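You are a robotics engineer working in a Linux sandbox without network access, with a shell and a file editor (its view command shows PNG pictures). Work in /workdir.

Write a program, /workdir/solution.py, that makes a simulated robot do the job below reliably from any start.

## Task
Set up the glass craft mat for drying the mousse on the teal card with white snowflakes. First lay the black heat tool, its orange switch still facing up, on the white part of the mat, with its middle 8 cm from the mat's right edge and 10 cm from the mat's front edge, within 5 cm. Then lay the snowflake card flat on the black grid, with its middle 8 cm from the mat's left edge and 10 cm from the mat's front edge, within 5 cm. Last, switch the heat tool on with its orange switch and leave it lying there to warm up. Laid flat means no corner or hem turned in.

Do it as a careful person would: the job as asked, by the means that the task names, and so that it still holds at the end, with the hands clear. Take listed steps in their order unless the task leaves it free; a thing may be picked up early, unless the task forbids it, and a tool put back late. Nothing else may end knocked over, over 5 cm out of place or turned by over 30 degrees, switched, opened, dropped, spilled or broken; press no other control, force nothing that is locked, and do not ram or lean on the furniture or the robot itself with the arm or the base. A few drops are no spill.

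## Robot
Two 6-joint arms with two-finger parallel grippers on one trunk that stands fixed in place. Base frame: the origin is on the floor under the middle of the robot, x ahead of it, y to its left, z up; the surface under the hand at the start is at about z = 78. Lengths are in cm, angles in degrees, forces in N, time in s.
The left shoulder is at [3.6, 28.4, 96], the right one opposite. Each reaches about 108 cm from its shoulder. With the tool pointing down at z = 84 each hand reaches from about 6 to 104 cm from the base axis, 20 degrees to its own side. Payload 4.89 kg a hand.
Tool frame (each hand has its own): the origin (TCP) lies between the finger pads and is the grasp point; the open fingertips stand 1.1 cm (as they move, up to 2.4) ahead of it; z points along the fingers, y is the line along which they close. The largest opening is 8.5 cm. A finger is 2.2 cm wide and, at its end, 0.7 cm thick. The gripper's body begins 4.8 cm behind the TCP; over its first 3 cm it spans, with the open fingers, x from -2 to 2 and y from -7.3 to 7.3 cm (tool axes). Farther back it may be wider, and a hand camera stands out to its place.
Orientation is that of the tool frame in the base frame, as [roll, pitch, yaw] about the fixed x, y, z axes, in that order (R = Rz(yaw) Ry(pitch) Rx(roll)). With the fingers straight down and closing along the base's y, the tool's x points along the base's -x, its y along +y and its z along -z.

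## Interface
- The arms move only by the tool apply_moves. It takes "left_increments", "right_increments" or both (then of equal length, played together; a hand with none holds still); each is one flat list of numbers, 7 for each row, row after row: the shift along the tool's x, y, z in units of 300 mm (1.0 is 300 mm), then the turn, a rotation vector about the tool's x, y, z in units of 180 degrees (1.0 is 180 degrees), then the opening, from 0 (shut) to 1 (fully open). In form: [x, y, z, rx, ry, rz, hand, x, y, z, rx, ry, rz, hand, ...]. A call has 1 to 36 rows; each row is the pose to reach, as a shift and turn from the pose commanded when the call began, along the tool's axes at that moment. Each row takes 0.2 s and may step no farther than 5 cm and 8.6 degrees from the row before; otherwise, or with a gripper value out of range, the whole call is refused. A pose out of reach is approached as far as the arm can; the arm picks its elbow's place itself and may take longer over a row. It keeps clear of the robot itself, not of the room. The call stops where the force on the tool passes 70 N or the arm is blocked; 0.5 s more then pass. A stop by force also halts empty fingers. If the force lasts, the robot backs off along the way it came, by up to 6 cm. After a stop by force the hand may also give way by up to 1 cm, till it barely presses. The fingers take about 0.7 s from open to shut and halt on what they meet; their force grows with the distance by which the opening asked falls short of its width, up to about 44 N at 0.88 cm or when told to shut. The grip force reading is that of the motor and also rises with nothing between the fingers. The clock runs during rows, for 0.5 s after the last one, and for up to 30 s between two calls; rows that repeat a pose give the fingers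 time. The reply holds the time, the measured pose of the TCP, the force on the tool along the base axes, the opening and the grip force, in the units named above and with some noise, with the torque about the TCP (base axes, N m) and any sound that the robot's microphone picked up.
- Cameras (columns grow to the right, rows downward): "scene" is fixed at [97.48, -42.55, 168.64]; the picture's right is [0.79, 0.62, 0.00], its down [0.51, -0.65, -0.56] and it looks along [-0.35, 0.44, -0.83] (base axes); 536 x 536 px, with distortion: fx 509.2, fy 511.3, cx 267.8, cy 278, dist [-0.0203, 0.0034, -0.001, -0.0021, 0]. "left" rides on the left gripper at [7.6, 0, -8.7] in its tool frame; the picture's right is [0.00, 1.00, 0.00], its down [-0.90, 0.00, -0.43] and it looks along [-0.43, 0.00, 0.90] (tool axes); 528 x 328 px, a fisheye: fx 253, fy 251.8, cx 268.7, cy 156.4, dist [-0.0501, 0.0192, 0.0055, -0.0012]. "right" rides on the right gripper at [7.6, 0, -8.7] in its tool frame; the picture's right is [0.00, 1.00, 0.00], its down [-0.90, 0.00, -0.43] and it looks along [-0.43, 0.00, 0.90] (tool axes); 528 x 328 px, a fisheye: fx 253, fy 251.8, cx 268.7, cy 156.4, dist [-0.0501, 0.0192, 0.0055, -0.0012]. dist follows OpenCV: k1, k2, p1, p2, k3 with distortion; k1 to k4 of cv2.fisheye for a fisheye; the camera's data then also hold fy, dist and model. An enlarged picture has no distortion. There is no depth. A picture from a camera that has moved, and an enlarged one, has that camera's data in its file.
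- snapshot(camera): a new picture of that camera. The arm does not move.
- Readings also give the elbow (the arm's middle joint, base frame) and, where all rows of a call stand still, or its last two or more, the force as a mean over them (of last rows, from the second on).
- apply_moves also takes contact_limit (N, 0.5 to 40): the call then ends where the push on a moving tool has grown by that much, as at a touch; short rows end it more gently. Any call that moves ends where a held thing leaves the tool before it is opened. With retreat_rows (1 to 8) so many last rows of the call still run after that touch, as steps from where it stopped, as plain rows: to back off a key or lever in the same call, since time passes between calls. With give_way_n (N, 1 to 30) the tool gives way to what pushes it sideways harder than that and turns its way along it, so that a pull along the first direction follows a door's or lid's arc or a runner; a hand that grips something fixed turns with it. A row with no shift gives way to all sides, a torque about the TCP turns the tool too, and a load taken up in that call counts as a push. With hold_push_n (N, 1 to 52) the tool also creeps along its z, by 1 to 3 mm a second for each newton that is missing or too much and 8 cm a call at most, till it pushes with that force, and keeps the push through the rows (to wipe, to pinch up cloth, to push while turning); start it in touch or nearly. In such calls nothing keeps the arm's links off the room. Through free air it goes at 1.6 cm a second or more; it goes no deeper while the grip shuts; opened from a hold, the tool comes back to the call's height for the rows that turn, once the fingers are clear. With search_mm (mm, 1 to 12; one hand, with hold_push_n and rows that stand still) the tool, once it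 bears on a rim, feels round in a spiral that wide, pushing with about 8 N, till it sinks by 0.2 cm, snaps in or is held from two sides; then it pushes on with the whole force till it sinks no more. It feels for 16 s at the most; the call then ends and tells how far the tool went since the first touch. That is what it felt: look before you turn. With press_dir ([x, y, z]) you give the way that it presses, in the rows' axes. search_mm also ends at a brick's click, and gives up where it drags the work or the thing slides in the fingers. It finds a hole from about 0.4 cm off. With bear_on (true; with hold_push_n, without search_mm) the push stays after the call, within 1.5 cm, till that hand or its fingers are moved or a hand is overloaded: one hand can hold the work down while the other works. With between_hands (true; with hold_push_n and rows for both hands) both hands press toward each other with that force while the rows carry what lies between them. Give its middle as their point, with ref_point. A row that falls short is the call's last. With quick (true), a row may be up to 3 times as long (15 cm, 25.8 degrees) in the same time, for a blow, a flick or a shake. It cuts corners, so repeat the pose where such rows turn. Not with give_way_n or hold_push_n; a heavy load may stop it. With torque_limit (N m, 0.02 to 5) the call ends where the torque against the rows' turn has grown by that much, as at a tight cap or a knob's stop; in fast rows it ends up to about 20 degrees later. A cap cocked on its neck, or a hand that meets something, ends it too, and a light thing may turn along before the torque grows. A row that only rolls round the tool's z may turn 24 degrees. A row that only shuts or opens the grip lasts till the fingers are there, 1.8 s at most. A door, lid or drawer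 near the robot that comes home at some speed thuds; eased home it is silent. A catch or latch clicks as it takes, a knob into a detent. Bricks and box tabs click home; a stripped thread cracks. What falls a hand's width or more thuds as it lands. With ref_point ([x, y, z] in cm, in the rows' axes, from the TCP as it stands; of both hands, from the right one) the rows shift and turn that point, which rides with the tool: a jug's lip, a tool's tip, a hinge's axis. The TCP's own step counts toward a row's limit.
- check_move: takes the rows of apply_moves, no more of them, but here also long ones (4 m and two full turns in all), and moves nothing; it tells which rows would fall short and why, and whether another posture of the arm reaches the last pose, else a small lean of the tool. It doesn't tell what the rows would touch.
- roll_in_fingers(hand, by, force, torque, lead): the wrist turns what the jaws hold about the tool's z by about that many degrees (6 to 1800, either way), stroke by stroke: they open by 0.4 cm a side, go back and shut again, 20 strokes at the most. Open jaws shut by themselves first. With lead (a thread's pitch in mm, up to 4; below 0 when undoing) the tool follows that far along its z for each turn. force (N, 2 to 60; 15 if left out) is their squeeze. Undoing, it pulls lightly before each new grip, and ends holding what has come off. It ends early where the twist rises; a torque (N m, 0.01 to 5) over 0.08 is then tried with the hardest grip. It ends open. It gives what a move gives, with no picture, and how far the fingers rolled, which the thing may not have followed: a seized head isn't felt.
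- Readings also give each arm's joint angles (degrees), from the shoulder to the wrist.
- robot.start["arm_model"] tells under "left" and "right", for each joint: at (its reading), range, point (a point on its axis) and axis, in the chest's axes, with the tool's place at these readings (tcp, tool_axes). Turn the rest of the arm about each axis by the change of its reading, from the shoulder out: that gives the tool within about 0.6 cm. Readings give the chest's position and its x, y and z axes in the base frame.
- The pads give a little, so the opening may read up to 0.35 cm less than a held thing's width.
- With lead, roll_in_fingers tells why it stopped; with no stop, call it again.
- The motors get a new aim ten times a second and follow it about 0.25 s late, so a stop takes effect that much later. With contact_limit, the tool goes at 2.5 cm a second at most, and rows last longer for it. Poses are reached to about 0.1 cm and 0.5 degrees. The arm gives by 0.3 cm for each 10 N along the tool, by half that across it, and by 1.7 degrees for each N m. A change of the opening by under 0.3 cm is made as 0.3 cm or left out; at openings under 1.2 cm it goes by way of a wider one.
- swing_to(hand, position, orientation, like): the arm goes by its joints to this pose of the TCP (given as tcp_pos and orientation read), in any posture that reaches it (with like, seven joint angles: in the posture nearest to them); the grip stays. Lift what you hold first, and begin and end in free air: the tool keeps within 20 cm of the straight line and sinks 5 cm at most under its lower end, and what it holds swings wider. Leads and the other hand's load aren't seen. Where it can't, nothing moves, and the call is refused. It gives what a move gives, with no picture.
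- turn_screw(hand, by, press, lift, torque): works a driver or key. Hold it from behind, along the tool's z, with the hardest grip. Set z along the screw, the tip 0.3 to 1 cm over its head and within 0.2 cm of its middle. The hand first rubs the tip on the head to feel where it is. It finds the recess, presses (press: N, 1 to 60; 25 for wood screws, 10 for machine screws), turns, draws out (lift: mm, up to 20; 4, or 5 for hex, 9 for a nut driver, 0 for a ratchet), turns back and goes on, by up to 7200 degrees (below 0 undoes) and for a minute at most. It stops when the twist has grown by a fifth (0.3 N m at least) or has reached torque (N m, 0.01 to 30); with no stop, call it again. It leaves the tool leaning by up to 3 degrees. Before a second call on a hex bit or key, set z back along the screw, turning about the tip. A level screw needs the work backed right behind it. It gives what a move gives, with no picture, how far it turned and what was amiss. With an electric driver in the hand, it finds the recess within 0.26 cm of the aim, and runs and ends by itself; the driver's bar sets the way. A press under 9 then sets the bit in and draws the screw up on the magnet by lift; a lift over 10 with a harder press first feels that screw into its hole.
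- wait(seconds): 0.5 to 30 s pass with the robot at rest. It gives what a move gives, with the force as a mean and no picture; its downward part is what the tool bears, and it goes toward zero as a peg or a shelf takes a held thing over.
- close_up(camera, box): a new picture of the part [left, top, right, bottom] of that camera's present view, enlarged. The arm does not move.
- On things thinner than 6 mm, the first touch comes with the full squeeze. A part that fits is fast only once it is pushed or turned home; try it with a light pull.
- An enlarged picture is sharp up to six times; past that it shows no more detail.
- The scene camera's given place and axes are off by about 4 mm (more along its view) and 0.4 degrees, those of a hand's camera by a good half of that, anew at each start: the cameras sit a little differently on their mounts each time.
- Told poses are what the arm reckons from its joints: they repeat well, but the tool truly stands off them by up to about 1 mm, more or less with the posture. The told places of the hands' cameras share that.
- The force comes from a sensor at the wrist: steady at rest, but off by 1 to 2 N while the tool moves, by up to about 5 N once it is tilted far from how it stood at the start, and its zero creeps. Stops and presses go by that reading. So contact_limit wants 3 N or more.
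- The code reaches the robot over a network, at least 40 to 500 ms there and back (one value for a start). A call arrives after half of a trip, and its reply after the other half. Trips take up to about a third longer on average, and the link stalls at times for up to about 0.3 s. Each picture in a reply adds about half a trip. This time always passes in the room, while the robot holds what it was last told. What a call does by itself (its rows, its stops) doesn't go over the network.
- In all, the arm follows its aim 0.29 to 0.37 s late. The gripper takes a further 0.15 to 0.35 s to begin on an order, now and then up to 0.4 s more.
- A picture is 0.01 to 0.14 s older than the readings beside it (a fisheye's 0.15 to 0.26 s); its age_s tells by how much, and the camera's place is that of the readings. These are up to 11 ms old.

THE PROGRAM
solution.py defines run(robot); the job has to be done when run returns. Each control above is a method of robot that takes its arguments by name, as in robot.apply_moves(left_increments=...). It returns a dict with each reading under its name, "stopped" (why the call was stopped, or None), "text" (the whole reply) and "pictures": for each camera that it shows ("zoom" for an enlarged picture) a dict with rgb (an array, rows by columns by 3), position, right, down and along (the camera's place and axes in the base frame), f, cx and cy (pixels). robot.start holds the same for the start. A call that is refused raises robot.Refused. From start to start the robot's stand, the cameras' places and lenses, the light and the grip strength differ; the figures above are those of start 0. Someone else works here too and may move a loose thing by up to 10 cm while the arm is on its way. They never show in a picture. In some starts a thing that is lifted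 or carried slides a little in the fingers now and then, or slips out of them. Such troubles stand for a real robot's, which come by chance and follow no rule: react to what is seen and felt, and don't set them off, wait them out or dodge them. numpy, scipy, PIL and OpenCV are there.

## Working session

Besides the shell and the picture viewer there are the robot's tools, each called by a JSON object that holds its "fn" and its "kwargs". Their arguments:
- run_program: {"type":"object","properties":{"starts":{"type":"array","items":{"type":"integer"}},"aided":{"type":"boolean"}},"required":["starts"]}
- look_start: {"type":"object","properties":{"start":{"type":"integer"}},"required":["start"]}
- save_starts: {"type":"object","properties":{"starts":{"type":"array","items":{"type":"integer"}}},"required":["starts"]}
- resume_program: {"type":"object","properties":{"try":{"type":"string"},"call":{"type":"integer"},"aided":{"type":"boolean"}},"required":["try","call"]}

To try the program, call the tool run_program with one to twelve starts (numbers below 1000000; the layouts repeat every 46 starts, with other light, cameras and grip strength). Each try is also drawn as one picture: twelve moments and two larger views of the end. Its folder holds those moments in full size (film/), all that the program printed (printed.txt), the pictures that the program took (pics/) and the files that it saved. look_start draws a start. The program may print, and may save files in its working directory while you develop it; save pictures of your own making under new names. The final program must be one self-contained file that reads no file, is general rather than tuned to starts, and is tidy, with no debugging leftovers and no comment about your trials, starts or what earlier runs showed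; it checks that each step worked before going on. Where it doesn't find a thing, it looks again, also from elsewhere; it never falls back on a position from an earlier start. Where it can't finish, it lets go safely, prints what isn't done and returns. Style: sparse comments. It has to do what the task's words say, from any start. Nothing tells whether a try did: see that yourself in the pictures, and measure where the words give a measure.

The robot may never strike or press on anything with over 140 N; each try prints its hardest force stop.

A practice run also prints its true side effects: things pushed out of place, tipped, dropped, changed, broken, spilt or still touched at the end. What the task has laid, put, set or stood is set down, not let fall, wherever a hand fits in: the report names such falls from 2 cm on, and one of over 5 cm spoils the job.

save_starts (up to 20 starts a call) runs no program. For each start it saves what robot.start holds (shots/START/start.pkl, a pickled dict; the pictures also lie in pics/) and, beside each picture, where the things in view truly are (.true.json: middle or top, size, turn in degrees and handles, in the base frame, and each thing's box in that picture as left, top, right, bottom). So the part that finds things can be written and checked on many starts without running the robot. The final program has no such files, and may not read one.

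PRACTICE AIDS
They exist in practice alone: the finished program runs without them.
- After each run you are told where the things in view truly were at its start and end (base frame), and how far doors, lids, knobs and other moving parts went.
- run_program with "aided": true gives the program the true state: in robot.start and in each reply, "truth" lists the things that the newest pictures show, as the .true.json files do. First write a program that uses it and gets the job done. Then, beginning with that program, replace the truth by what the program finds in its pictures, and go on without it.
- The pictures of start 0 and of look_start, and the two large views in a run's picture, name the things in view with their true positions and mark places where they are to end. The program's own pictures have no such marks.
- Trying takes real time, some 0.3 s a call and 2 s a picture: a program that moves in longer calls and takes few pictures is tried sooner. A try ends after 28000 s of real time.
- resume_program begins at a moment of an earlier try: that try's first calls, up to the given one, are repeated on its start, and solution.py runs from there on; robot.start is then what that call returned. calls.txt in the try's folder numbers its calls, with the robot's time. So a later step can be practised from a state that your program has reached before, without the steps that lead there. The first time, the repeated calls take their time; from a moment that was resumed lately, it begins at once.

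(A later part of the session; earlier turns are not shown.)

View /workdir/dev/m1.png

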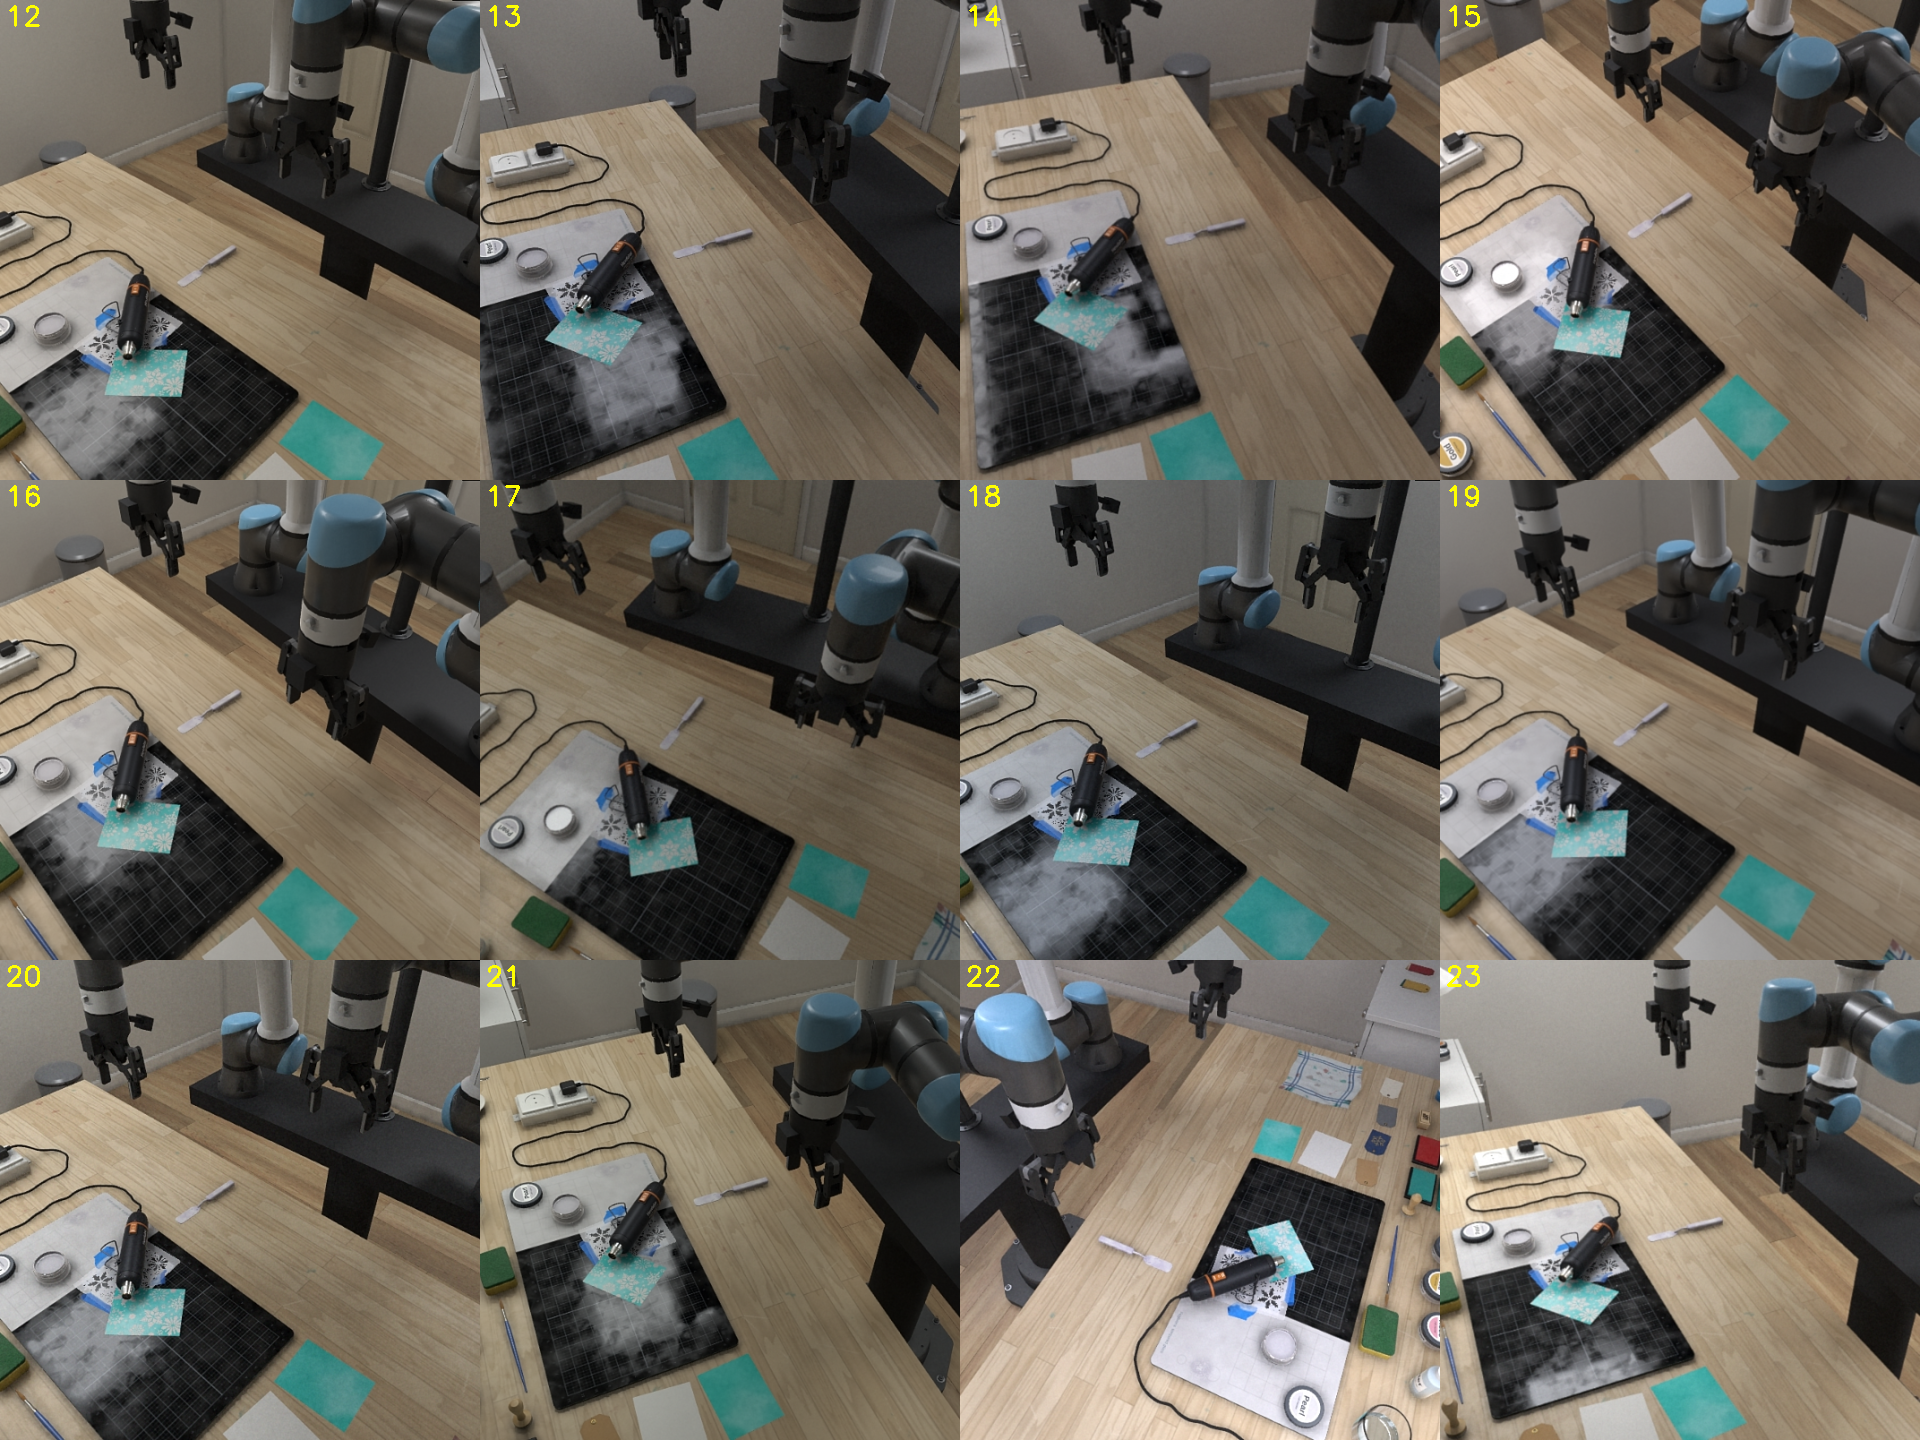

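```bash
cd /workdir; python3 - <<'E'
import json,pickle,numpy as np
seen=set()
for s in range(36):
    T={}
    for c in ['scene','left','right']:
        for t in json.load(open(f'/workdir/shots/{s}/pics/000_{c}.true.json'))['things']: T[t['name']]=t
    for n,t in T.items():
        if n not in seen:
            seen.add(n); print(s,T['white mixing field']['top'],T['white mixing field']['yaw'],t)
E
cat > dev/rb.py <<'E'
import numpy as np, cv2
from scipy.spatial.transform import Rotation as Rot
def rmat(rpy): return Rot.from_euler('xyz',rpy,degrees=True).as_matrix()
def down(yaw):
    return Rot.from_euler('z',yaw,degrees=True).as_matrix()@np.diag([-1.,1,-1])
class Arms:
    def __init__(s,robot):
        s.r=robot; s.last=robot.start
        s.p={h:np.array(robot.start[h+'_tcp_pos'],float) for h in('left','right')}
        s.R={h:rmat(robot.start[h+'_orientation']) for h in('left','right')}
        s.g={h:min(1,robot.start[h+'_width']/8.5) for h in('left','right')}
    def go(s,h,p=None,R=None,g=None,step=4.0,hold=0,**kw):
        p0,R0=s.p[h],s.R[h]
        p=p0 if p is None else np.array(p,float); R=R0 if R is None else R; g=s.g[h] if g is None else g
        d=R0.T@(p-p0); rv=Rot.from_matrix(R0.T@R).as_rotvec(degrees=True)
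        n=int(max(1,np.ceil(np.linalg.norm(d)/step),np.ceil(np.linalg.norm(rv)/8)))
        rows=[]
        for i in list(range(1,n+1))+[n]*hold: rows+=list(d*i/n/30)+list(rv*i/n/180)+[g]
        r=s.r.apply_moves(**{h+'_increments':[float(x) for x in rows]},**kw)
        s.last=r; s.g[h]=g
        if r['stopped']: s.p[h]=np.array(r[h+'_tcp_pos'],float); s.R[h]=rmat(r[h+'_orientation'])
        else: s.p[h]=p; s.R[h]=R
        print(h,np.round(p,2),'->',r[h+'_tcp_pos'],r[h+'_orientation'],'F',r[h+'_wrist_force'],'w',r[h+'_width'],r[h+'_gripper_force'],r['stopped'],r['time_s'])
        return r
E
cat > solution.py <<E
$(cat dev/rb.py)
def run(robot):
    A=Arms(robot)
    r=robot.close_up(camera='scene',box=[200,290,400,430]); print(r['text'])
    print({k:v for k,v in r['pictures']['zoom'].items() if k!='rgb'})
    r=A.go('right',[72,-12,104],down(0)); print(r['text']); print(r.keys(), r['pictures'].keys())
    r=robot.snapshot(camera='right')
    r=robot.close_up(camera='right',box=[164,60,364,260]); print(r['text'])
    print({k:v for k,v in r['pictures']['zoom'].items() if k!='rgb'})
    r=A.go('right',[73.5,-9.5,92],down(45))
    r=robot.snapshot(camera='right')
    r=robot.close_up(camera='right',box=[214,40,324,150])
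    r=robot.close_up(camera='right',box=[164,100,364,300])
    r=A.go('right',[60,-30,110],down(0))
    r=robot.close_up(camera='scene',box=[240,320,310,390])
    r=A.go('left',[80,8,100],down(0))
    r=robot.snapshot(camera='left')
    print([t for t in r['truth']])
E
```

```text
0 [75.2, -26.3, 78.7] -90.0 {'name': 'heat tool', 'centre': [74.4, -8.6, 81.3], 'size': [24.4, 5.2, 5.2], 'yaw': 45.0, 'tilt': 0, 'foot_top_z': [78.7, 83.9], 'box': [288, 152, 357, 221]}
0 [75.2, -26.3, 78.7] -90.0 {'name': 'white mixing field', 'top': [75.2, -26.3, 78.7], 'size': [10.0, 12.0], 'yaw': -90.0}
0 [75.2, -26.3, 78.7] -90.0 {'name': 'teal snowflake card', 'centre': [81.6, 3.7, 78.7], 'corners': [[90.2, 1.9, 78.7], [81.0, 12.5, 78.7], [72.9, 5.4, 78.7], [82.1, -5.1, 78.8]], 'top_z': 78.8, 'own_corners': [[72.9, 5.4, 78.7], [82.1, -5.1, 78.8], [90.2, 1.9, 78.7], [81.0, 12.5, 78.7]], 'lies_open': 1.0, 'box': [345, 175, 397, 227]}
0 [75.2, -26.3, 78.7] -90.0 {'name': 'black grid', 'top': [75.5, 20.7, 78.7], 'size': [14.0, 17.0], 'yaw': -90.0}
0 [75.2, -26.3, 78.7] -90.0 {'name': 'heat tool switch', 'centre': [71.9, -11.1, 84.1], 'handles': [[71.9, -11.1, 84.5]], 'moves': 'turns', 'axis': [-0.71, 0.71, 0.0], 'pivot': [71.9, -11.1, 84.0], 'now': -0.0, 'shut_open': [0.0, 14.0], 'box': [313, 181, 326, 193]}
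0 [75.2, -26.3, 78.7] -90.0 {'name': 'craft spatula', 'centre': [50.9, -10.6, 78.6], 'size': [18.9, 2.5, 1.3], 'yaw': 0.0, 'tilt': 0, 'foot_top_z': [77.9, 79.2], 'box': [312, 34, 336, 124]}
0 [75.2, -26.3, 78.7] -90.0 {'name': 'plain teal card', 'centre': [70.2, 37.7, 78.0], 'corners': [[76.0, 31.1, 78.0], [75.1, 45.0, 78.0], [64.4, 44.4, 78.0], [65.2, 30.4, 78.0]], 'top_z': 78.0, 'own_corners': [[64.4, 44.4, 78.0], [65.2, 30.4, 78.0], [76.0, 31.1, 78.0], [75.1, 45.0, 78.0]], 'lies_open': 1.0, 'box': [450, 144, 487, 181]}
1 [72.1, -26.1, 78.7] -86.0 {'name': 'left tape strip', 'centre': [69.7, -0.3, 78.9], 'size': [2.9, 5.5, 0.3], 'yaw': -86.0, 'tilt': 0, 'foot_top_z': [78.6, 79.1], 'box': [377, 173, 388, 192]}
1 [72.1, -26.1, 78.7] -86.0 {'name': 'wire stand', 'centre': [74.3, -10.5, 81.3], 'handles': [[74.4, -11.7, 83.5]], 'moves': 'turns', 'axis': [0.0, 0.0, 1.0], 'pivot': [74.6, -6.3, 81.3], 'now': 0.0, 'shut_open': [0.0, 65.0], 'box': [329, 194, 351, 222]}
1 [72.1, -26.1, 78.7] -86.0 {'name': 'right tape strip', 'centre': [74.5, -13.6, 78.9], 'size': [4.1, 6.1, 0.3], 'yaw': -86.0, 'tilt': 0, 'foot_top_z': [78.6, 79.1], 'box': [314, 191, 332, 213]}
2 [80.0, -25.9, 78.7] -86.0 {'name': 'snowflake stencil', 'centre': [81.2, -5.9, 78.7], 'size': [13.6, 18.0, 0.0], 'yaw': -79.0, 'tilt': 0, 'foot_top_z': [78.7, 78.7], 'box': [295, 186, 358, 257]}
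5 [68.7, -38.1, 78.7] -95.0 {'name': 'heat tool cord', 'centre': [68.0, -53.5, 78.8], 'corners': [[88.7, -55.3, 78.3], [60.1, -28.2, 81.3], [54.7, -64.5, 78.3], [66.1, -70.0, 83.9]], 'top_z': 83.9, 'box': [128, 74, 350, 221]}
5 [68.7, -38.1, 78.7] -95.0 {'name': 'heat tool plug', 'centre': [69.1, -70.2, 82.8], 'size': [3.6, 4.0, 4.3], 'yaw': -95.0, 'tilt': 0, 'foot_top_z': [80.6, 84.9], 'box': [120, 140, 141, 168]}
5 [68.7, -38.1, 78.7] -95.0 {'name': 'pearl mousse jar', 'centre': [82.4, -31.2, 80.2], 'size': [7.0, 7.0, 3.0], 'yaw': -20.0, 'tilt': 0, 'foot_top_z': [78.7, 81.7], 'box': [305, 188, 338, 222]}
9 [71.8, -30.9, 78.7] -89.0 {'name': 'white card', 'centre': [78.8, 33.7, 78.0], 'corners': [[84.7, 40.3, 78.0], [73.9, 41.1, 78.0], [72.9, 27.1, 78.0], [83.7, 26.4, 78.0]], 'top_z': 78.0, 'own_corners': [[73.9, 41.1, 78.0], [72.9, 27.1, 78.0], [83.7, 26.4, 78.0], [84.7, 40.3, 78.0]], 'lies_open': 1.0, 'box': [441, 178, 480, 212]}
19 [75.0, -25.6, 78.7] -86.0 {'name': 'far tape strip', 'centre': [84.9, -3.0, 78.9], 'size': [8.3, 3.2, 0.3], 'yaw': -86.0, 'tilt': 0, 'foot_top_z': [78.6, 79.1], 'box': [341, 201, 352, 210]}
19 [75.0, -25.6, 78.7] -86.0 {'name': 'glass craft mat', 'centre': [81.8, -0.6, 78.3], 'size': [59.9, 36.1, 0.7], 'yaw': -86.0, 'tilt': 0, 'foot_top_z': [78.0, 78.7], 'box': [219, 93, 485, 256]}
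27 [74.1, -33.6, 78.7] -92.0 {'name': 'pearl jar lid', 'centre': [95.0, -35.0, 79.4], 'size': [7.3, 7.3, 1.4], 'yaw': -92.0, 'tilt': 0, 'foot_top_z': [78.7, 80.0], 'box': [266, 231, 301, 258]}
```

{"fn": "run_program", "kwargs": {"starts": [0], "aided": true}}

```text
start 0: the program ran to its end; ended at 12 s after 12 calls; force stops 0; side effects: none; picture: runs/004_start0/film.png
truly, at the start (base frame, cm): heat tool middle [74.4, -8.6, 81.3], turned 45.0 degrees; white mixing field top [75.2, -26.3, 78.7], turned -90.0 degrees; teal snowflake card middle [81.6, 3.7, 78.7], its own corners [[72.9, 5.4, 78.7], [82.1, -5.1, 78.8], [90.2, 1.9, 78.7], [81.0, 12.5, 78.7]], 100% lying open; black grid top [75.5, 20.7, 78.7], turned -90.0 degrees; heat tool switch middle [71.9, -11.1, 84.1], turned to -0.0 degrees (shut 0.0, open 14.0); craft spatula middle [50.9, -10.6, 78.6], turned 0.0 degrees; plain teal card middle [70.2, 37.7, 78.0], its own corners [[64.4, 44.4, 78.0], [65.2, 30.4, 78.0], [76.0, 31.1, 78.0], [75.1, 45.0, 78.0]], 100% lying open
truly, at the end (base frame, cm): heat tool middle [74.4, -8.6, 81.3], turned 45.0 degrees; white mixing field top [75.2, -26.3, 78.7], turned -90.0 degrees; teal snowflake card middle [81.6, 3.7, 78.7], its own corners [[72.9, 5.4, 78.7], [82.1, -5.1, 78.8], [90.2, 1.9, 78.7], [81.0, 12.5, 78.7]], 100% lying open; black grid top [75.5, 20.7, 78.7], turned -90.0 degrees; heat tool switch middle [71.9, -11.1, 84.1], turned to -0.0 degrees (shut 0.0, open 14.0); left tape strip middle [74.7, -0.5, 78.9], turned -90.0 degrees; glass craft mat middle [83.7, -1.8, 78.3], turned -90.0 degrees; snowflake stencil middle [78.0, -6.5, 78.7], turned -84.0 degrees; far tape strip middle [86.7, -4.4, 78.9],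 turned -90.0 degrees; wire stand middle [78.5, -11.0, 81.3], turned to 0.0 degrees (shut 0.0, open 65.0); right tape strip middle [78.5, -14.1, 78.9], turned -90.0 degrees; art brush middle [106.5, 10.9, 78.5], turned -87.0 degrees; pearl mousse jar middle [88.3, -18.4, 80.2], turned -15.0 degrees; sponge middle [106.3, -7.1, 79.6]; heat tool cord middle [75.6, -41.7, 78.8]; white card middle [83.7, 38.1, 78.0], its own corners [[79.0, 45.6, 78.0], [77.6, 31.6, 78.0], [88.4, 30.6, 78.0], [89.7, 44.6, 78.0]], 100% lying open
truly, parts that move: heat tool switch turns from 0 (shut) to 14 (open) degrees: -0 at the start, -0 to -0 on the way, -0 at the end; wire stand turns from 0 (shut) to 65 (open) degrees: 0 at the start, 0 to 0 on the way, 0 at the end
w': 45.0, 'tilt': 0, 'foot_top_z': [78.7, 83.9]}, {'name': 'white mixing field', 'top': [75.2, -26.3, 78.7], 'size': [10.0, 12.0], 'yaw': -90.0}, {'name': 'teal snowflake card', 'centre': [81.6, 3.7, 78.7], 'corners': [[90.2, 1.9, 78.7], [81.0, 12.5, 78.7], [72.9, 5.4, 78.7], [82.1, -5.1, 78.8]], 'top_z': 78.8, 'own_corners': [[72.9, 5.4, 78.7], [82.1, -5.1, 78.8], [90.2, 1.9, 78.7], [81.0, 12.5, 78.7]], 'lies_open': 1.0}, {'name': 'black grid', 'top': [75.5, 20.7, 78.7], 'size': [14.0, 17.0], 'yaw': -90.0}, {'name': 'heat tool switch', 'centre': [71.9, -11.1, 84.1], 'handles': [[71.9, -11.1, 84.5]], 'moves': 'turns', 'axis': [-0.71, 0.71, 0.0], 'pivot': [71.9, -11.1, 84.0], 'now': -0.0, 'shut_open': [0.0, 14.0]}, {'name': 'left tape strip', 'centre': [74.7, -0.5, 78.9], 'size': [2.9, 5.5, 0.3], 'yaw': -90.0, 'tilt': 0, 'foot_top_z': [78.6, 79.1]}, {'name': 'glass craft mat', 'centre': [83.7, -1.8, 78.3], 'size': [59.9, 36.1, 0.7], 'yaw': -90.0, 'tilt': 0, 'foot_top_z': [78.0, 78.7]}, {'name': 'snowflake stencil', 'centre':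 [78.0, -6.5, 78.7], 'size': [13.6, 18.0, 0.0], 'yaw': -84.0, 'tilt': 0, 'foot_top_z': [78.7, 78.7]}, {'name': 'far tape strip', 'centre': [86.7, -4.4, 78.9], 'size': [8.3, 3.2, 0.3], 'yaw': -90.0, 'tilt': 0, 'foot_top_z': [78.6, 79.1]}, {'name': 'wire stand', 'centre': [78.5, -11.0, 81.3], 'handles': [[78.5, -12.2, 83.5]], 'moves': 'turns', 'axis': [0.0, 0.0, 1.0], 'pivot': [79.1, -6.8, 81.3], 'now': 0.0, 'shut_open': [0.0, 65.0]}, {'name': 'right tape strip', 'centre': [78.5, -14.1, 78.9], 'size': [4.1, 6.1, 0.3], 'yaw': -90.0, 'tilt': 0, 'foot_top_z': [78.6, 79.1]}, {'name': 'art brush', 'centre': [106.5, 10.9, 78.5], 'size': [22.5, 0.9, 1.0], 'yaw': -87.0, 'tilt': 0, 'foot_top_z': [78.0, 79.0]}, {'name': 'pearl mousse jar', 'centre': [88.3, -18.4, 80.2], 'size': [7.0, 7.0, 3.0], 'yaw': -15.0, 'tilt': 0, 'foot_top_z': [78.7, 81.7]}, {'name': 'sponge', 'centre': [106.3, -7.1, 79.6], 'corners': [[109.6, -11.4, 78.3], [109.0, -2.4, 78.3], [103.1, -2.8, 78.3], [103.6, -11.7, 79.7]], 'top_z': 81.2}, {'name': 'heat tool cord', 'centre': [75.6, -41.7, 78.8], 'corners': [[96.4, -42.0, 78.3], [65.9, -17.2, 81.3], [63.2, -53.7, 78.3], [74.9, -58.3, 83.9]], 'top_z': 83.9}, {'name': 'white card', 'centre': [83.7, 38.1, 78.0], 'corners': [[89.7, 44.6, 78.0], [79.0, 45.6, 78.0], [77.6, 31.6, 78.0], [88.4, 30.6, 78.0]], 'top_z': 78.0, 'own_corners': [[79.0, 45.6, 78.0], [77.6, 31.6, 78.0], [88.4, 30.6, 78.0], [89.7, 44.6, 78.0]], 'lies_open': 1.0}]
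```

```bash
cd /workdir; ls -R runs/004_start0; cut -c1-400 runs/004_start0/printed.txt; cat runs/004_start0/calls.txt
```

```text
runs/004_start0:
calls.txt
film
film.png
pics
printed.txt
solution.py

runs/004_start0/film:
00_0s.png
01_0s.png
02_5s.png
03_5s.png
04_5s.png
05_5s.png
06_12s.png
07_12s.png
08_12s.png
09_12s.png
10_12s.png
11_12s.png

runs/004_start0/pics:
000_left.json
000_left.png
000_right.json
000_right.png
000_scene.json
000_scene.png
001_zoom.json
001_zoom.png
003_right.json
003_right.png
004_zoom.json
004_zoom.png
007_right.json
007_right.png
008_zoom.json
008_zoom.png
009_zoom.json
009_zoom.png
011_zoom.json
011_zoom.png
014_left.json
014_left.png
2.67 times; it has an f, cx and cy of its own
{'position': array([ 97.48, -42.55, 168.64]), 'right': array([0.7853, 0.6192, 0.    ]), 'down': array([ 0.5112, -0.6483, -0.5642]), 'along': array([-0.3493,  0.443 , -0.8256]), 'f': 1359.1, 'cx': 181.0, 'cy': 48.9, 'age_s': 0.075}
right [ 72. -12. 104.] -> [72.07, -11.96, 103.92] [-179.9, -0.2, 179.9] F [0.0, -0.1, 0.4] w 8.51 0.0 None 2.5
time_s: 2.5
left_tcp_pos: [56.9, 19.35, 116.44]
left_orientation: [-180.0, 0.0, -180.0]
left_wrist_force: [0.3, -0.1, 0.0]
left_ft_torque: [0.02, 0.02, 0.0]
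left_width: 8.51
left_gripper_force: 0.2
left_joint angles: [10.1, 6.7, 0.0, 79.8, 86.4, 90.0, 10.0]
left_elbow: [10.69, 40.37, 138.19]
right_tcp_pos: [72.07, -11.96, 103.92]
right_orientation: [-179.9, -0.2, 179.9]
right_wrist_force: [0.0, -0.1, 0.4]
right_ft_torque: [0.02, -0.01, -0.01]
right_width: 8.51
right_gripper_force: 0.0
right_joint angles: [13.8, 31.9, 0.0, 63.9, 95.4, 90.1, 13.9]
right_elbow: [27.61, -36.0, 132.1]
right joints allow a turn about the tool's z of: [160.0, -180.0]
chest position: [0.01, -0.0, 95.99]
chest axes: [[1.0, 0.0001, -0.0001], [-0.0001, 1.0, 0.0], [0.0001, 0.0, 1.0]]
dict_keys(['stopped', 'text', 'time_s', 'left_tcp_pos', 'left_orientation', 'left_wrist_force', 'left_ft_torque', 'left_width', 'left_gripper_force', 'left_joint angles', 'left_elbow', 'right_tcp_pos', 'right_orientation', 'right_wrist_force', 'right_ft_torque', 'right_width', 'right_gripper_force', 'right_joint angles', 'right_elbow', "right joints allow a turn about the tool's z of", 'chest posi
2.29 times; it has an f, cx and cy of its own
{'position': array([ 64.37, -11.86, 112.64]), 'right': array([ 8.e-04,  1.e+00, -6.e-04]), 'down': array([ 9.027e-01, -5.000e-04,  4.304e-01]), 'along': array([ 4.304e-01, -9.000e-04, -9.027e-01]), 'f': 579.0, 'cx': 277.8, 'cy': 253.0, 'age_s': 0.214}
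right [73.5 -9.5 92. ] -> [73.54, -9.48, 92.05] [179.8, -0.1, -135.1] F [0.1, -0.4, 0.6] w 8.51 0.0 None 5.2
right [ 60. -30. 110.] -> [59.97, -29.97, 109.96] [179.9, 0.1, 179.9] F [-0.5, 0.1, 0.3] w 8.51 0.1 None 8.6
left [ 80.   8. 100.] -> [79.98, 8.04, 99.92] [179.9, -0.1, 179.9] F [-0.4, -0.2, 0.1] w 8.51 0.1 None 11.6
[{'name': 'heat tool', 'centre': [74.4, -8.6, 81.3], 'size': [24.4, 5.2, 5.2], 'yaw': 45.0, 'tilt': 0, 'foot_top_z': [78.7, 83.9]}, {'name': 'white mixing field', 'top': [75.2, -26.3, 78.7], 'size': [10.0, 12.0], 'yaw': -90.0}, {'name': 'teal snowflake card', 'centre': [81.6, 3.7, 78.7], 'corners': [[90.2, 1.9, 78.7], [81.0, 12.5, 78.7], [72.9, 5.4, 78.7], [82.1, -5.1, 78.8]], 'top_z': 78.8, 'own_
1 0.1 s close_up
2 2.5 s apply_moves
3 2.8 s snapshot
4 3.0 s close_up
5 5.2 s apply_moves
6 5.5 s snapshot
7 5.8 s close_up
8 6.1 s close_up
9 8.6 s apply_moves
10 8.9 s close_up
11 11.6 s apply_moves
12 11.8 s snapshot
```

View /workdir/runs/004_start0/film.png

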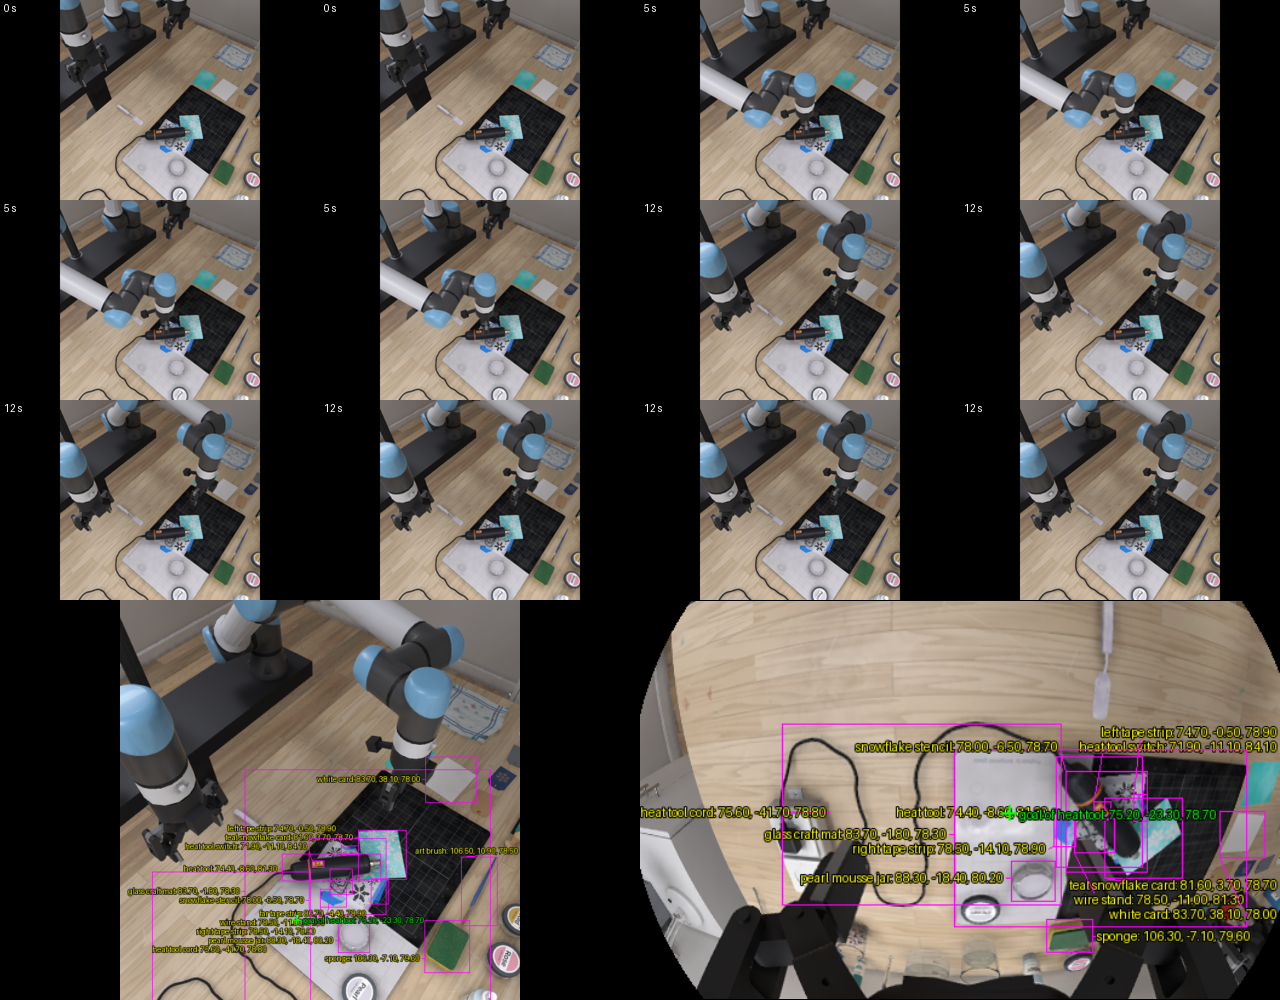

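```bash
cd /workdir; cat > dev/show.py <<'E'
import sys,cv2,numpy as np
out=sys.argv[1]; cols=int(sys.argv[2]); sc=float(sys.argv[3])
ims=[cv2.imread(f) for f in sys.argv[4:]]
ims=[cv2.resize(i,None,fx=sc,fy=sc,interpolation=cv2.INTER_CUBIC if sc>1 else cv2.INTER_AREA) for i in ims]
H=max(i.shape[0] for i in ims);W=max(i.shape[1] for i in ims)
o=[]
for f,i in zip(sys.argv[4:],ims):
    c=np.zeros((H,W,3),np.uint8);c[:i.shape[0],:i.shape[1]]=i
    cv2.putText(c,'/'.join(f.split('/')[-3:]).replace('/pics',''),(3,14),0,0.45,(0,255,255),1);o.append(c)
while len(o)%cols:o.append(np.zeros_like(o[0]))
cv2.imwrite(out,np.vstack([np.hstack(o[i:i+cols]) for i in range(0,len(o),cols)]))
E
P=runs/004_start0/pics; python3 dev/show.py dev/a.png 3 1.1 $P/001_zoom.png $P/004_zoom.png $P/007_right.png $P/008_zoom.png $P/009_zoom.png $P/011_zoom.png $P/014_left.png $P/003_right.png
```

```text
(no output)
```

View /workdir/dev/a.png

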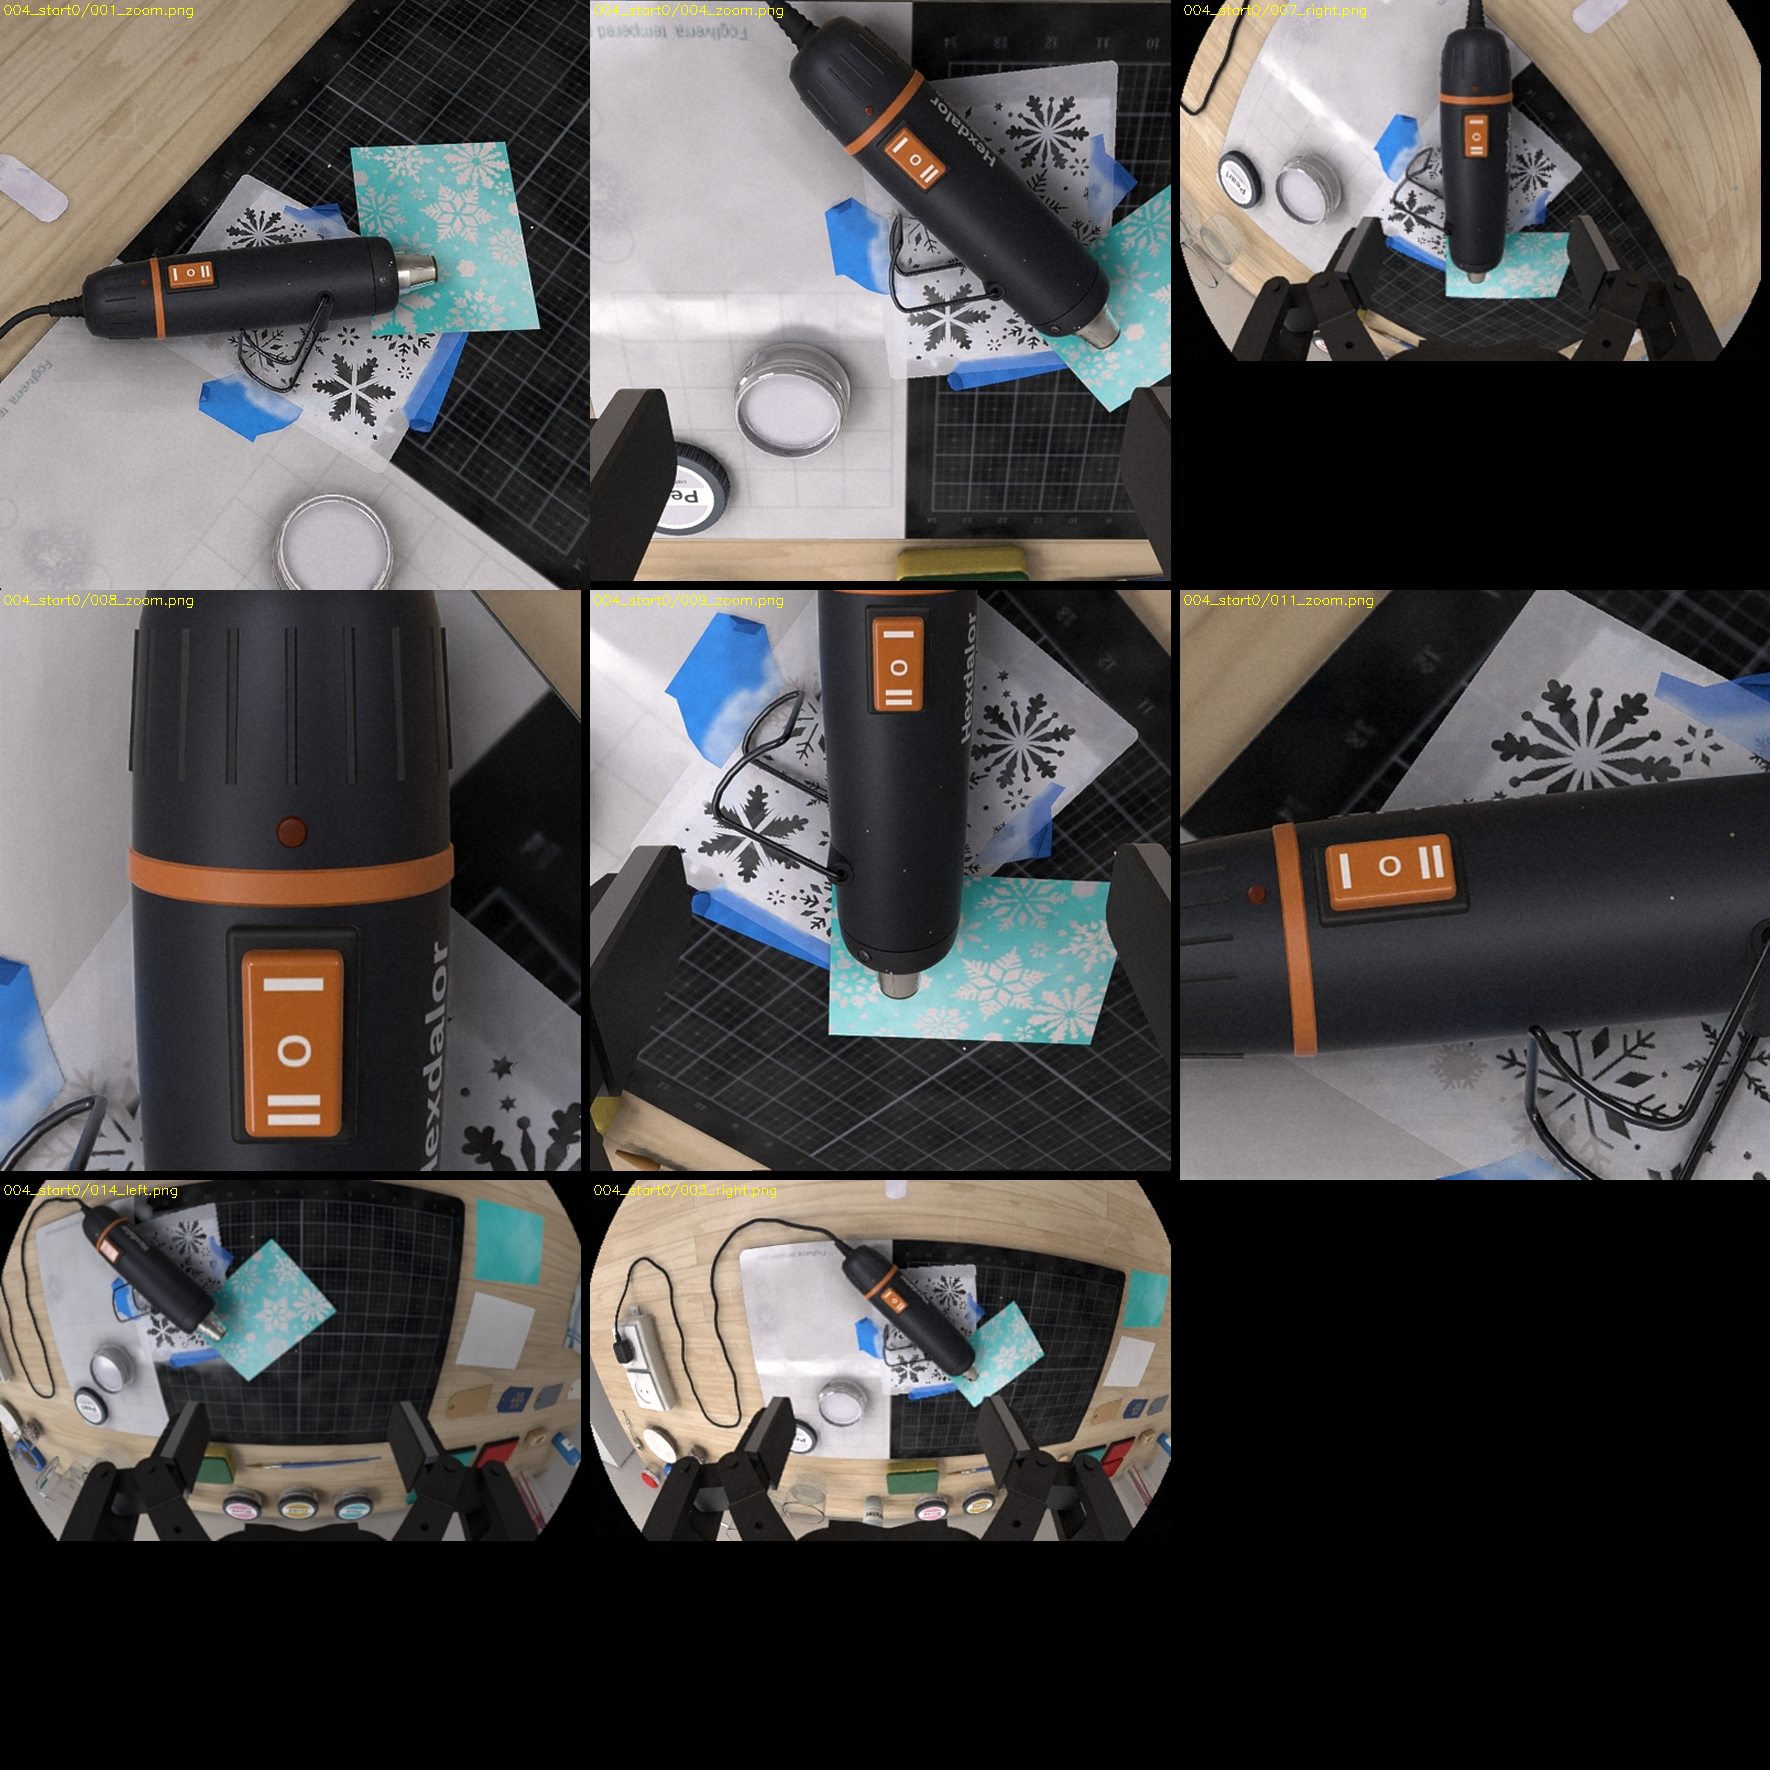

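```bash
cd /workdir; cat > solution.py <<E
$(cat dev/rb.py)
def T(r,n):
    for t in r['truth']:
        if t['name']==n: return t
def run(robot):
    A=Arms(robot)
    def rep(cam,*names):
        r=robot.snapshot(camera=cam)
        for n in names:
            t=T(r,n); print('   ',{k:v for k,v in (t or {}).items() if k in('name','centre','yaw','tilt','own_corners','now','axis','top_z','lies_open')})
    c=np.array([74.4,-8.6]); u=np.array([.7071,.7071])
    g=c-3.6*u
    A.go('right',[*g,90],down(45),0.85)
    rep('right','heat tool')
    A.go('right',[*g,81.9],down(45),contact_limit=8)
    rep('right','heat tool')
    A.go('right',g=0)
    rep('right','heat tool','heat tool switch')
    r=A.go('right',[*g,84.9],step=1,hold=3); print(r['right_ft_torque'])
    rep('right','heat tool','heat tool switch','teal snowflake card')
    rep('scene','heat tool','heat tool switch','teal snowflake card')
    ya=-5; u=np.array([np.cos(np.radians(ya)),np.sin(np.radians(ya))])
    g=np.array([75.3,-23.9])-3.6*u
    A.go('right',[(g[0]+A.p['right'][0])/2,(g[1]+A.p['right'][1])/2,84.9],down(ya),step=2)
    r=A.go('right',[*g,84.9],down(ya),step=2,hold=3); print(r['right_ft_torque'])
    rep('right','heat tool','heat tool switch')
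    A.go('right',[*g,81.5],step=0.4,contact_limit=5)
    rep('right','heat tool','heat tool switch')
    A.go('right',g=0.85)
    A.go('right',[*g,92])
    rep('right','heat tool','heat tool switch','pearl mousse jar')
    robot.wait(seconds=3)
    rep('right','heat tool','heat tool switch','pearl mousse jar')
    A.go('right',[62,-32,105],down(0))
    # card
    cc=np.array([81.6,3.7])
    A.go('left',[*cc,92],down(41),0.8)
    rep('left','teal snowflake card')
    robot.close_up(camera='left',box=[164,60,364,260])
    A.go('left',[*cc,82])
    r=A.go('left',[*cc,79],step=0.3,contact_limit=3)
    rep('left','teal snowflake card')
    z=A.p['left'][2]
    r=A.go('left',[78.6,12,z],down(20),step=1,hold_push_n=4); print(r['text'])
    rep('scene','teal snowflake card','snowflake stencil')
    A.p['left'][2]=r['left_tcp_pos'][2]; z=A.p['left'][2]
    r=A.go('left',[75.6,20.2,z],down(0),step=1,hold_push_n=4)
    rep('left','teal snowflake card')
    A.go('left',[75.6,20.2,95])
    rep('left','teal snowflake card')
    A.go('left',[60,25,108])
    rep('scene','teal snowflake card','snowflake stencil','heat tool','heat tool switch')
E
```

```text
(no output)
```

{"fn": "run_program", "kwargs": {"starts": [0], "aided": true}}

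```text
start 0: the program ran to its end; ended at 46 s after 34 calls; force stops 0; side effects: stencil was pushed out of place; pearl jar was pushed out of place; picture: runs/005_start0/film.png
truly, at the start (base frame, cm): heat tool middle [74.4, -8.6, 81.3], turned 45.0 degrees; white mixing field top [75.2, -26.3, 78.7], turned -90.0 degrees; teal snowflake card middle [81.6, 3.7, 78.7], its own corners [[72.9, 5.4, 78.7], [82.1, -5.1, 78.8], [90.2, 1.9, 78.7], [81.0, 12.5, 78.7]], 100% lying open; black grid top [75.5, 20.7, 78.7], turned -90.0 degrees; heat tool switch middle [71.9, -11.1, 84.1], turned to -0.0 degrees (shut 0.0, open 14.0); craft spatula middle [50.9, -10.6, 78.6], turned 0.0 degrees; plain teal card middle [70.2, 37.7, 78.0], its own corners [[64.4, 44.4, 78.0], [65.2, 30.4, 78.0], [76.0, 31.1, 78.0], [75.1, 45.0, 78.0]], 100% lying open
truly, at the end (base frame, cm): heat tool middle [75.2, -23.5, 81.3], turned -5.0 degrees; white mixing field top [75.2, -26.3, 78.7], turned -90.0 degrees; teal snowflake card middle [75.2, 16.8, 78.7], its own corners [[68.7, 22.8, 78.7], [71.0, 9.0, 78.7], [81.6, 10.8, 78.7], [79.3, 24.6, 78.7]], 100% lying open; black grid top [75.5, 20.7, 78.7], turned -90.0 degrees; heat tool switch middle [71.6, -23.2, 84.1], turned to 0.1 degrees (shut 0.0, open 14.0); wire stand middle [76.0, -28.2, 81.3], turned to 2.2 degrees (shut 0.0, open 65.0); heat tool cord middle [71.9, -40.7, 78.8]; right tape strip middle [78.5, -24.2, 78.8], turned -102.0 degrees; plain teal card middle [70.2, 37.7, 78.0], its own corners [[64.4, 44.4, 78.0], [65.2, 30.4, 78.0], [76.0, 31.1, 78.0], [75.1, 45.0, 78.0]], 100% lying open; snowflake stencil middle [79.6, -16.7, 78.8], turned -96.0 degrees; craft spatula middle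 [50.9, -10.6, 78.6], turned 0.0 degrees; heat tool plug middle [77.9, -58.4, 82.8], turned -90.0 degrees; left tape strip middle [77.5, -10.0, 79.1], turned -102.0 degrees; pearl mousse jar middle [91.2, -25.3, 80.2], turned 18.0 degrees; far tape strip middle [88.5, -16.5, 78.9], turned -102.0 degrees; white card middle [83.7, 38.1, 78.0], its own corners [[79.0, 45.6, 78.0], [77.6, 31.6, 78.0], [88.4, 30.6, 78.0], [89.7, 44.6, 78.0]], 100% lying open
truly, parts that move: heat tool switch turns from 0 (shut) to 14 (open) degrees: -0 at the start, -0 to 0.5 on the way, 0.1 at the end; wire stand turns from 0 (shut) to 65 (open) degrees: 0 at the start, 0 to 2.2 on the way, 2.2 at the end
ntre': [83.5, 0.9, 78.7], 'top_z': 78.7, 'own_corners': [[74.6, 1.3, 78.7], [85.3, -7.7, 78.7], [92.3, 0.6, 78.7], [81.6, 9.6, 78.7]], 'lies_open': 1.0}
left [78.6  12.   80.45] -> [78.54, 11.95, 80.43] [-179.9, 0.1, -159.7] F [0.0, -1.6, 4.6] w 6.88 0.9 None 38.7
time_s: 38.7
left_tcp_pos: [78.54, 11.95, 80.43]
left_orientation: [-179.9, 0.1, -159.7]
left_wrist_force: [0.0, -1.6, 4.6]
left_ft_torque: [0.16, 0.04, 0.01]
left_width: 6.88
left_gripper_force: 0.9
left_joint angles: [12.7, 50.4, 0.0, 67.8, 118.3, 90.0, 33.0]
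left_elbow: [37.79, 34.1, 123.11]
right_tcp_pos: [61.98, -31.93, 104.95]
right_orientation: [-179.8, 0.1, 179.9]
right_wrist_force: [-0.1, -0.2, 0.3]
right_ft_torque: [0.03, 0.0, -0.03]
right_width: 7.2
right_gripper_force: 0.1
right_joint angles: [-3.4, 9.5, 0.0, 93.4, 103.0, 90.1, -3.3]
right_elbow: [13.09, -41.69, 137.91]
left joints allow a turn about the tool's z of: [200.0, -140.0]
chest position: [-0.01, -0.0, 95.99]
chest axes: [[1.0, 0.0, 0.0001], [0.0, 1.0, 0.0], [-0.0001, 0.0, 1.0]]
    {'name': 'teal snowflake card', 'centre': [79.3, 8.7, 78.7], 'top_z': 78.7, 'own_corners': [[71.2, 12.2, 78.7], [78.0, -0.1, 78.7], [87.5, 5.2, 78.7], [80.6, 17.4, 78.7]], 'lies_open': 1.0}
    {'name': 'snowflake stencil', 'centre': [79.6, -16.7, 78.8], 'yaw': -96.0, 'tilt': 1}
left [75.6  20.2  80.43] -> [75.53, 20.14, 80.42] [-179.9, 0.3, -179.5] F [0.5, -1.7, 4.7] w 6.88 1.2 None 41.7
    {'name': 'teal snowflake card', 'centre': [75.2, 16.8, 78.7], 'top_z': 78.7, 'own_corners': [[68.7, 22.8, 78.7], [71.0, 9.0, 78.7], [81.7, 10.8, 78.7], [79.4, 24.6, 78.7]], 'lies_open': 1.0}
left [75.6 20.2 95. ] -> [75.5, 20.19, 94.83] [-179.9, 0.1, -180.0] F [-0.2, -0.4, -0.4] w 6.84 0.0 None 43.7
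    {'name': 'teal snowflake card', 'centre': [75.2, 16.8, 78.7], 'top_z': 78.7, 'own_corners': [[68.7, 22.8, 78.7], [71.0, 9.0, 78.7], [81.6, 10.8, 78.7], [79.3, 24.6, 78.7]], 'lies_open': 1.0}
left [ 60.  25. 108.] -> [59.89, 25.0, 107.81] [-179.8, 0.2, -180.0] F [0.1, -0.5, -0.2] w 6.84 0.0 None 46.0
    {'name': 'teal snowflake card', 'centre': [75.2, 16.8, 78.7], 'top_z': 78.7, 'own_corners': [[68.7, 22.8, 78.7], [71.0, 9.0, 78.7], [81.6, 10.8, 78.7], [79.3, 24.6, 78.7]], 'lies_open': 1.0}
    {'name': 'snowflake stencil', 'centre': [79.6, -16.7, 78.8], 'yaw': -96.0, 'tilt': 1}
    {'name': 'heat tool', 'centre': [75.2, -23.5, 81.3], 'yaw': -5.0, 'tilt': 1}
    {'name': 'heat tool switch', 'centre': [71.6, -23.2, 84.1], 'axis': [0.08, 1.0, 0.0], 'now': 0.1}
```

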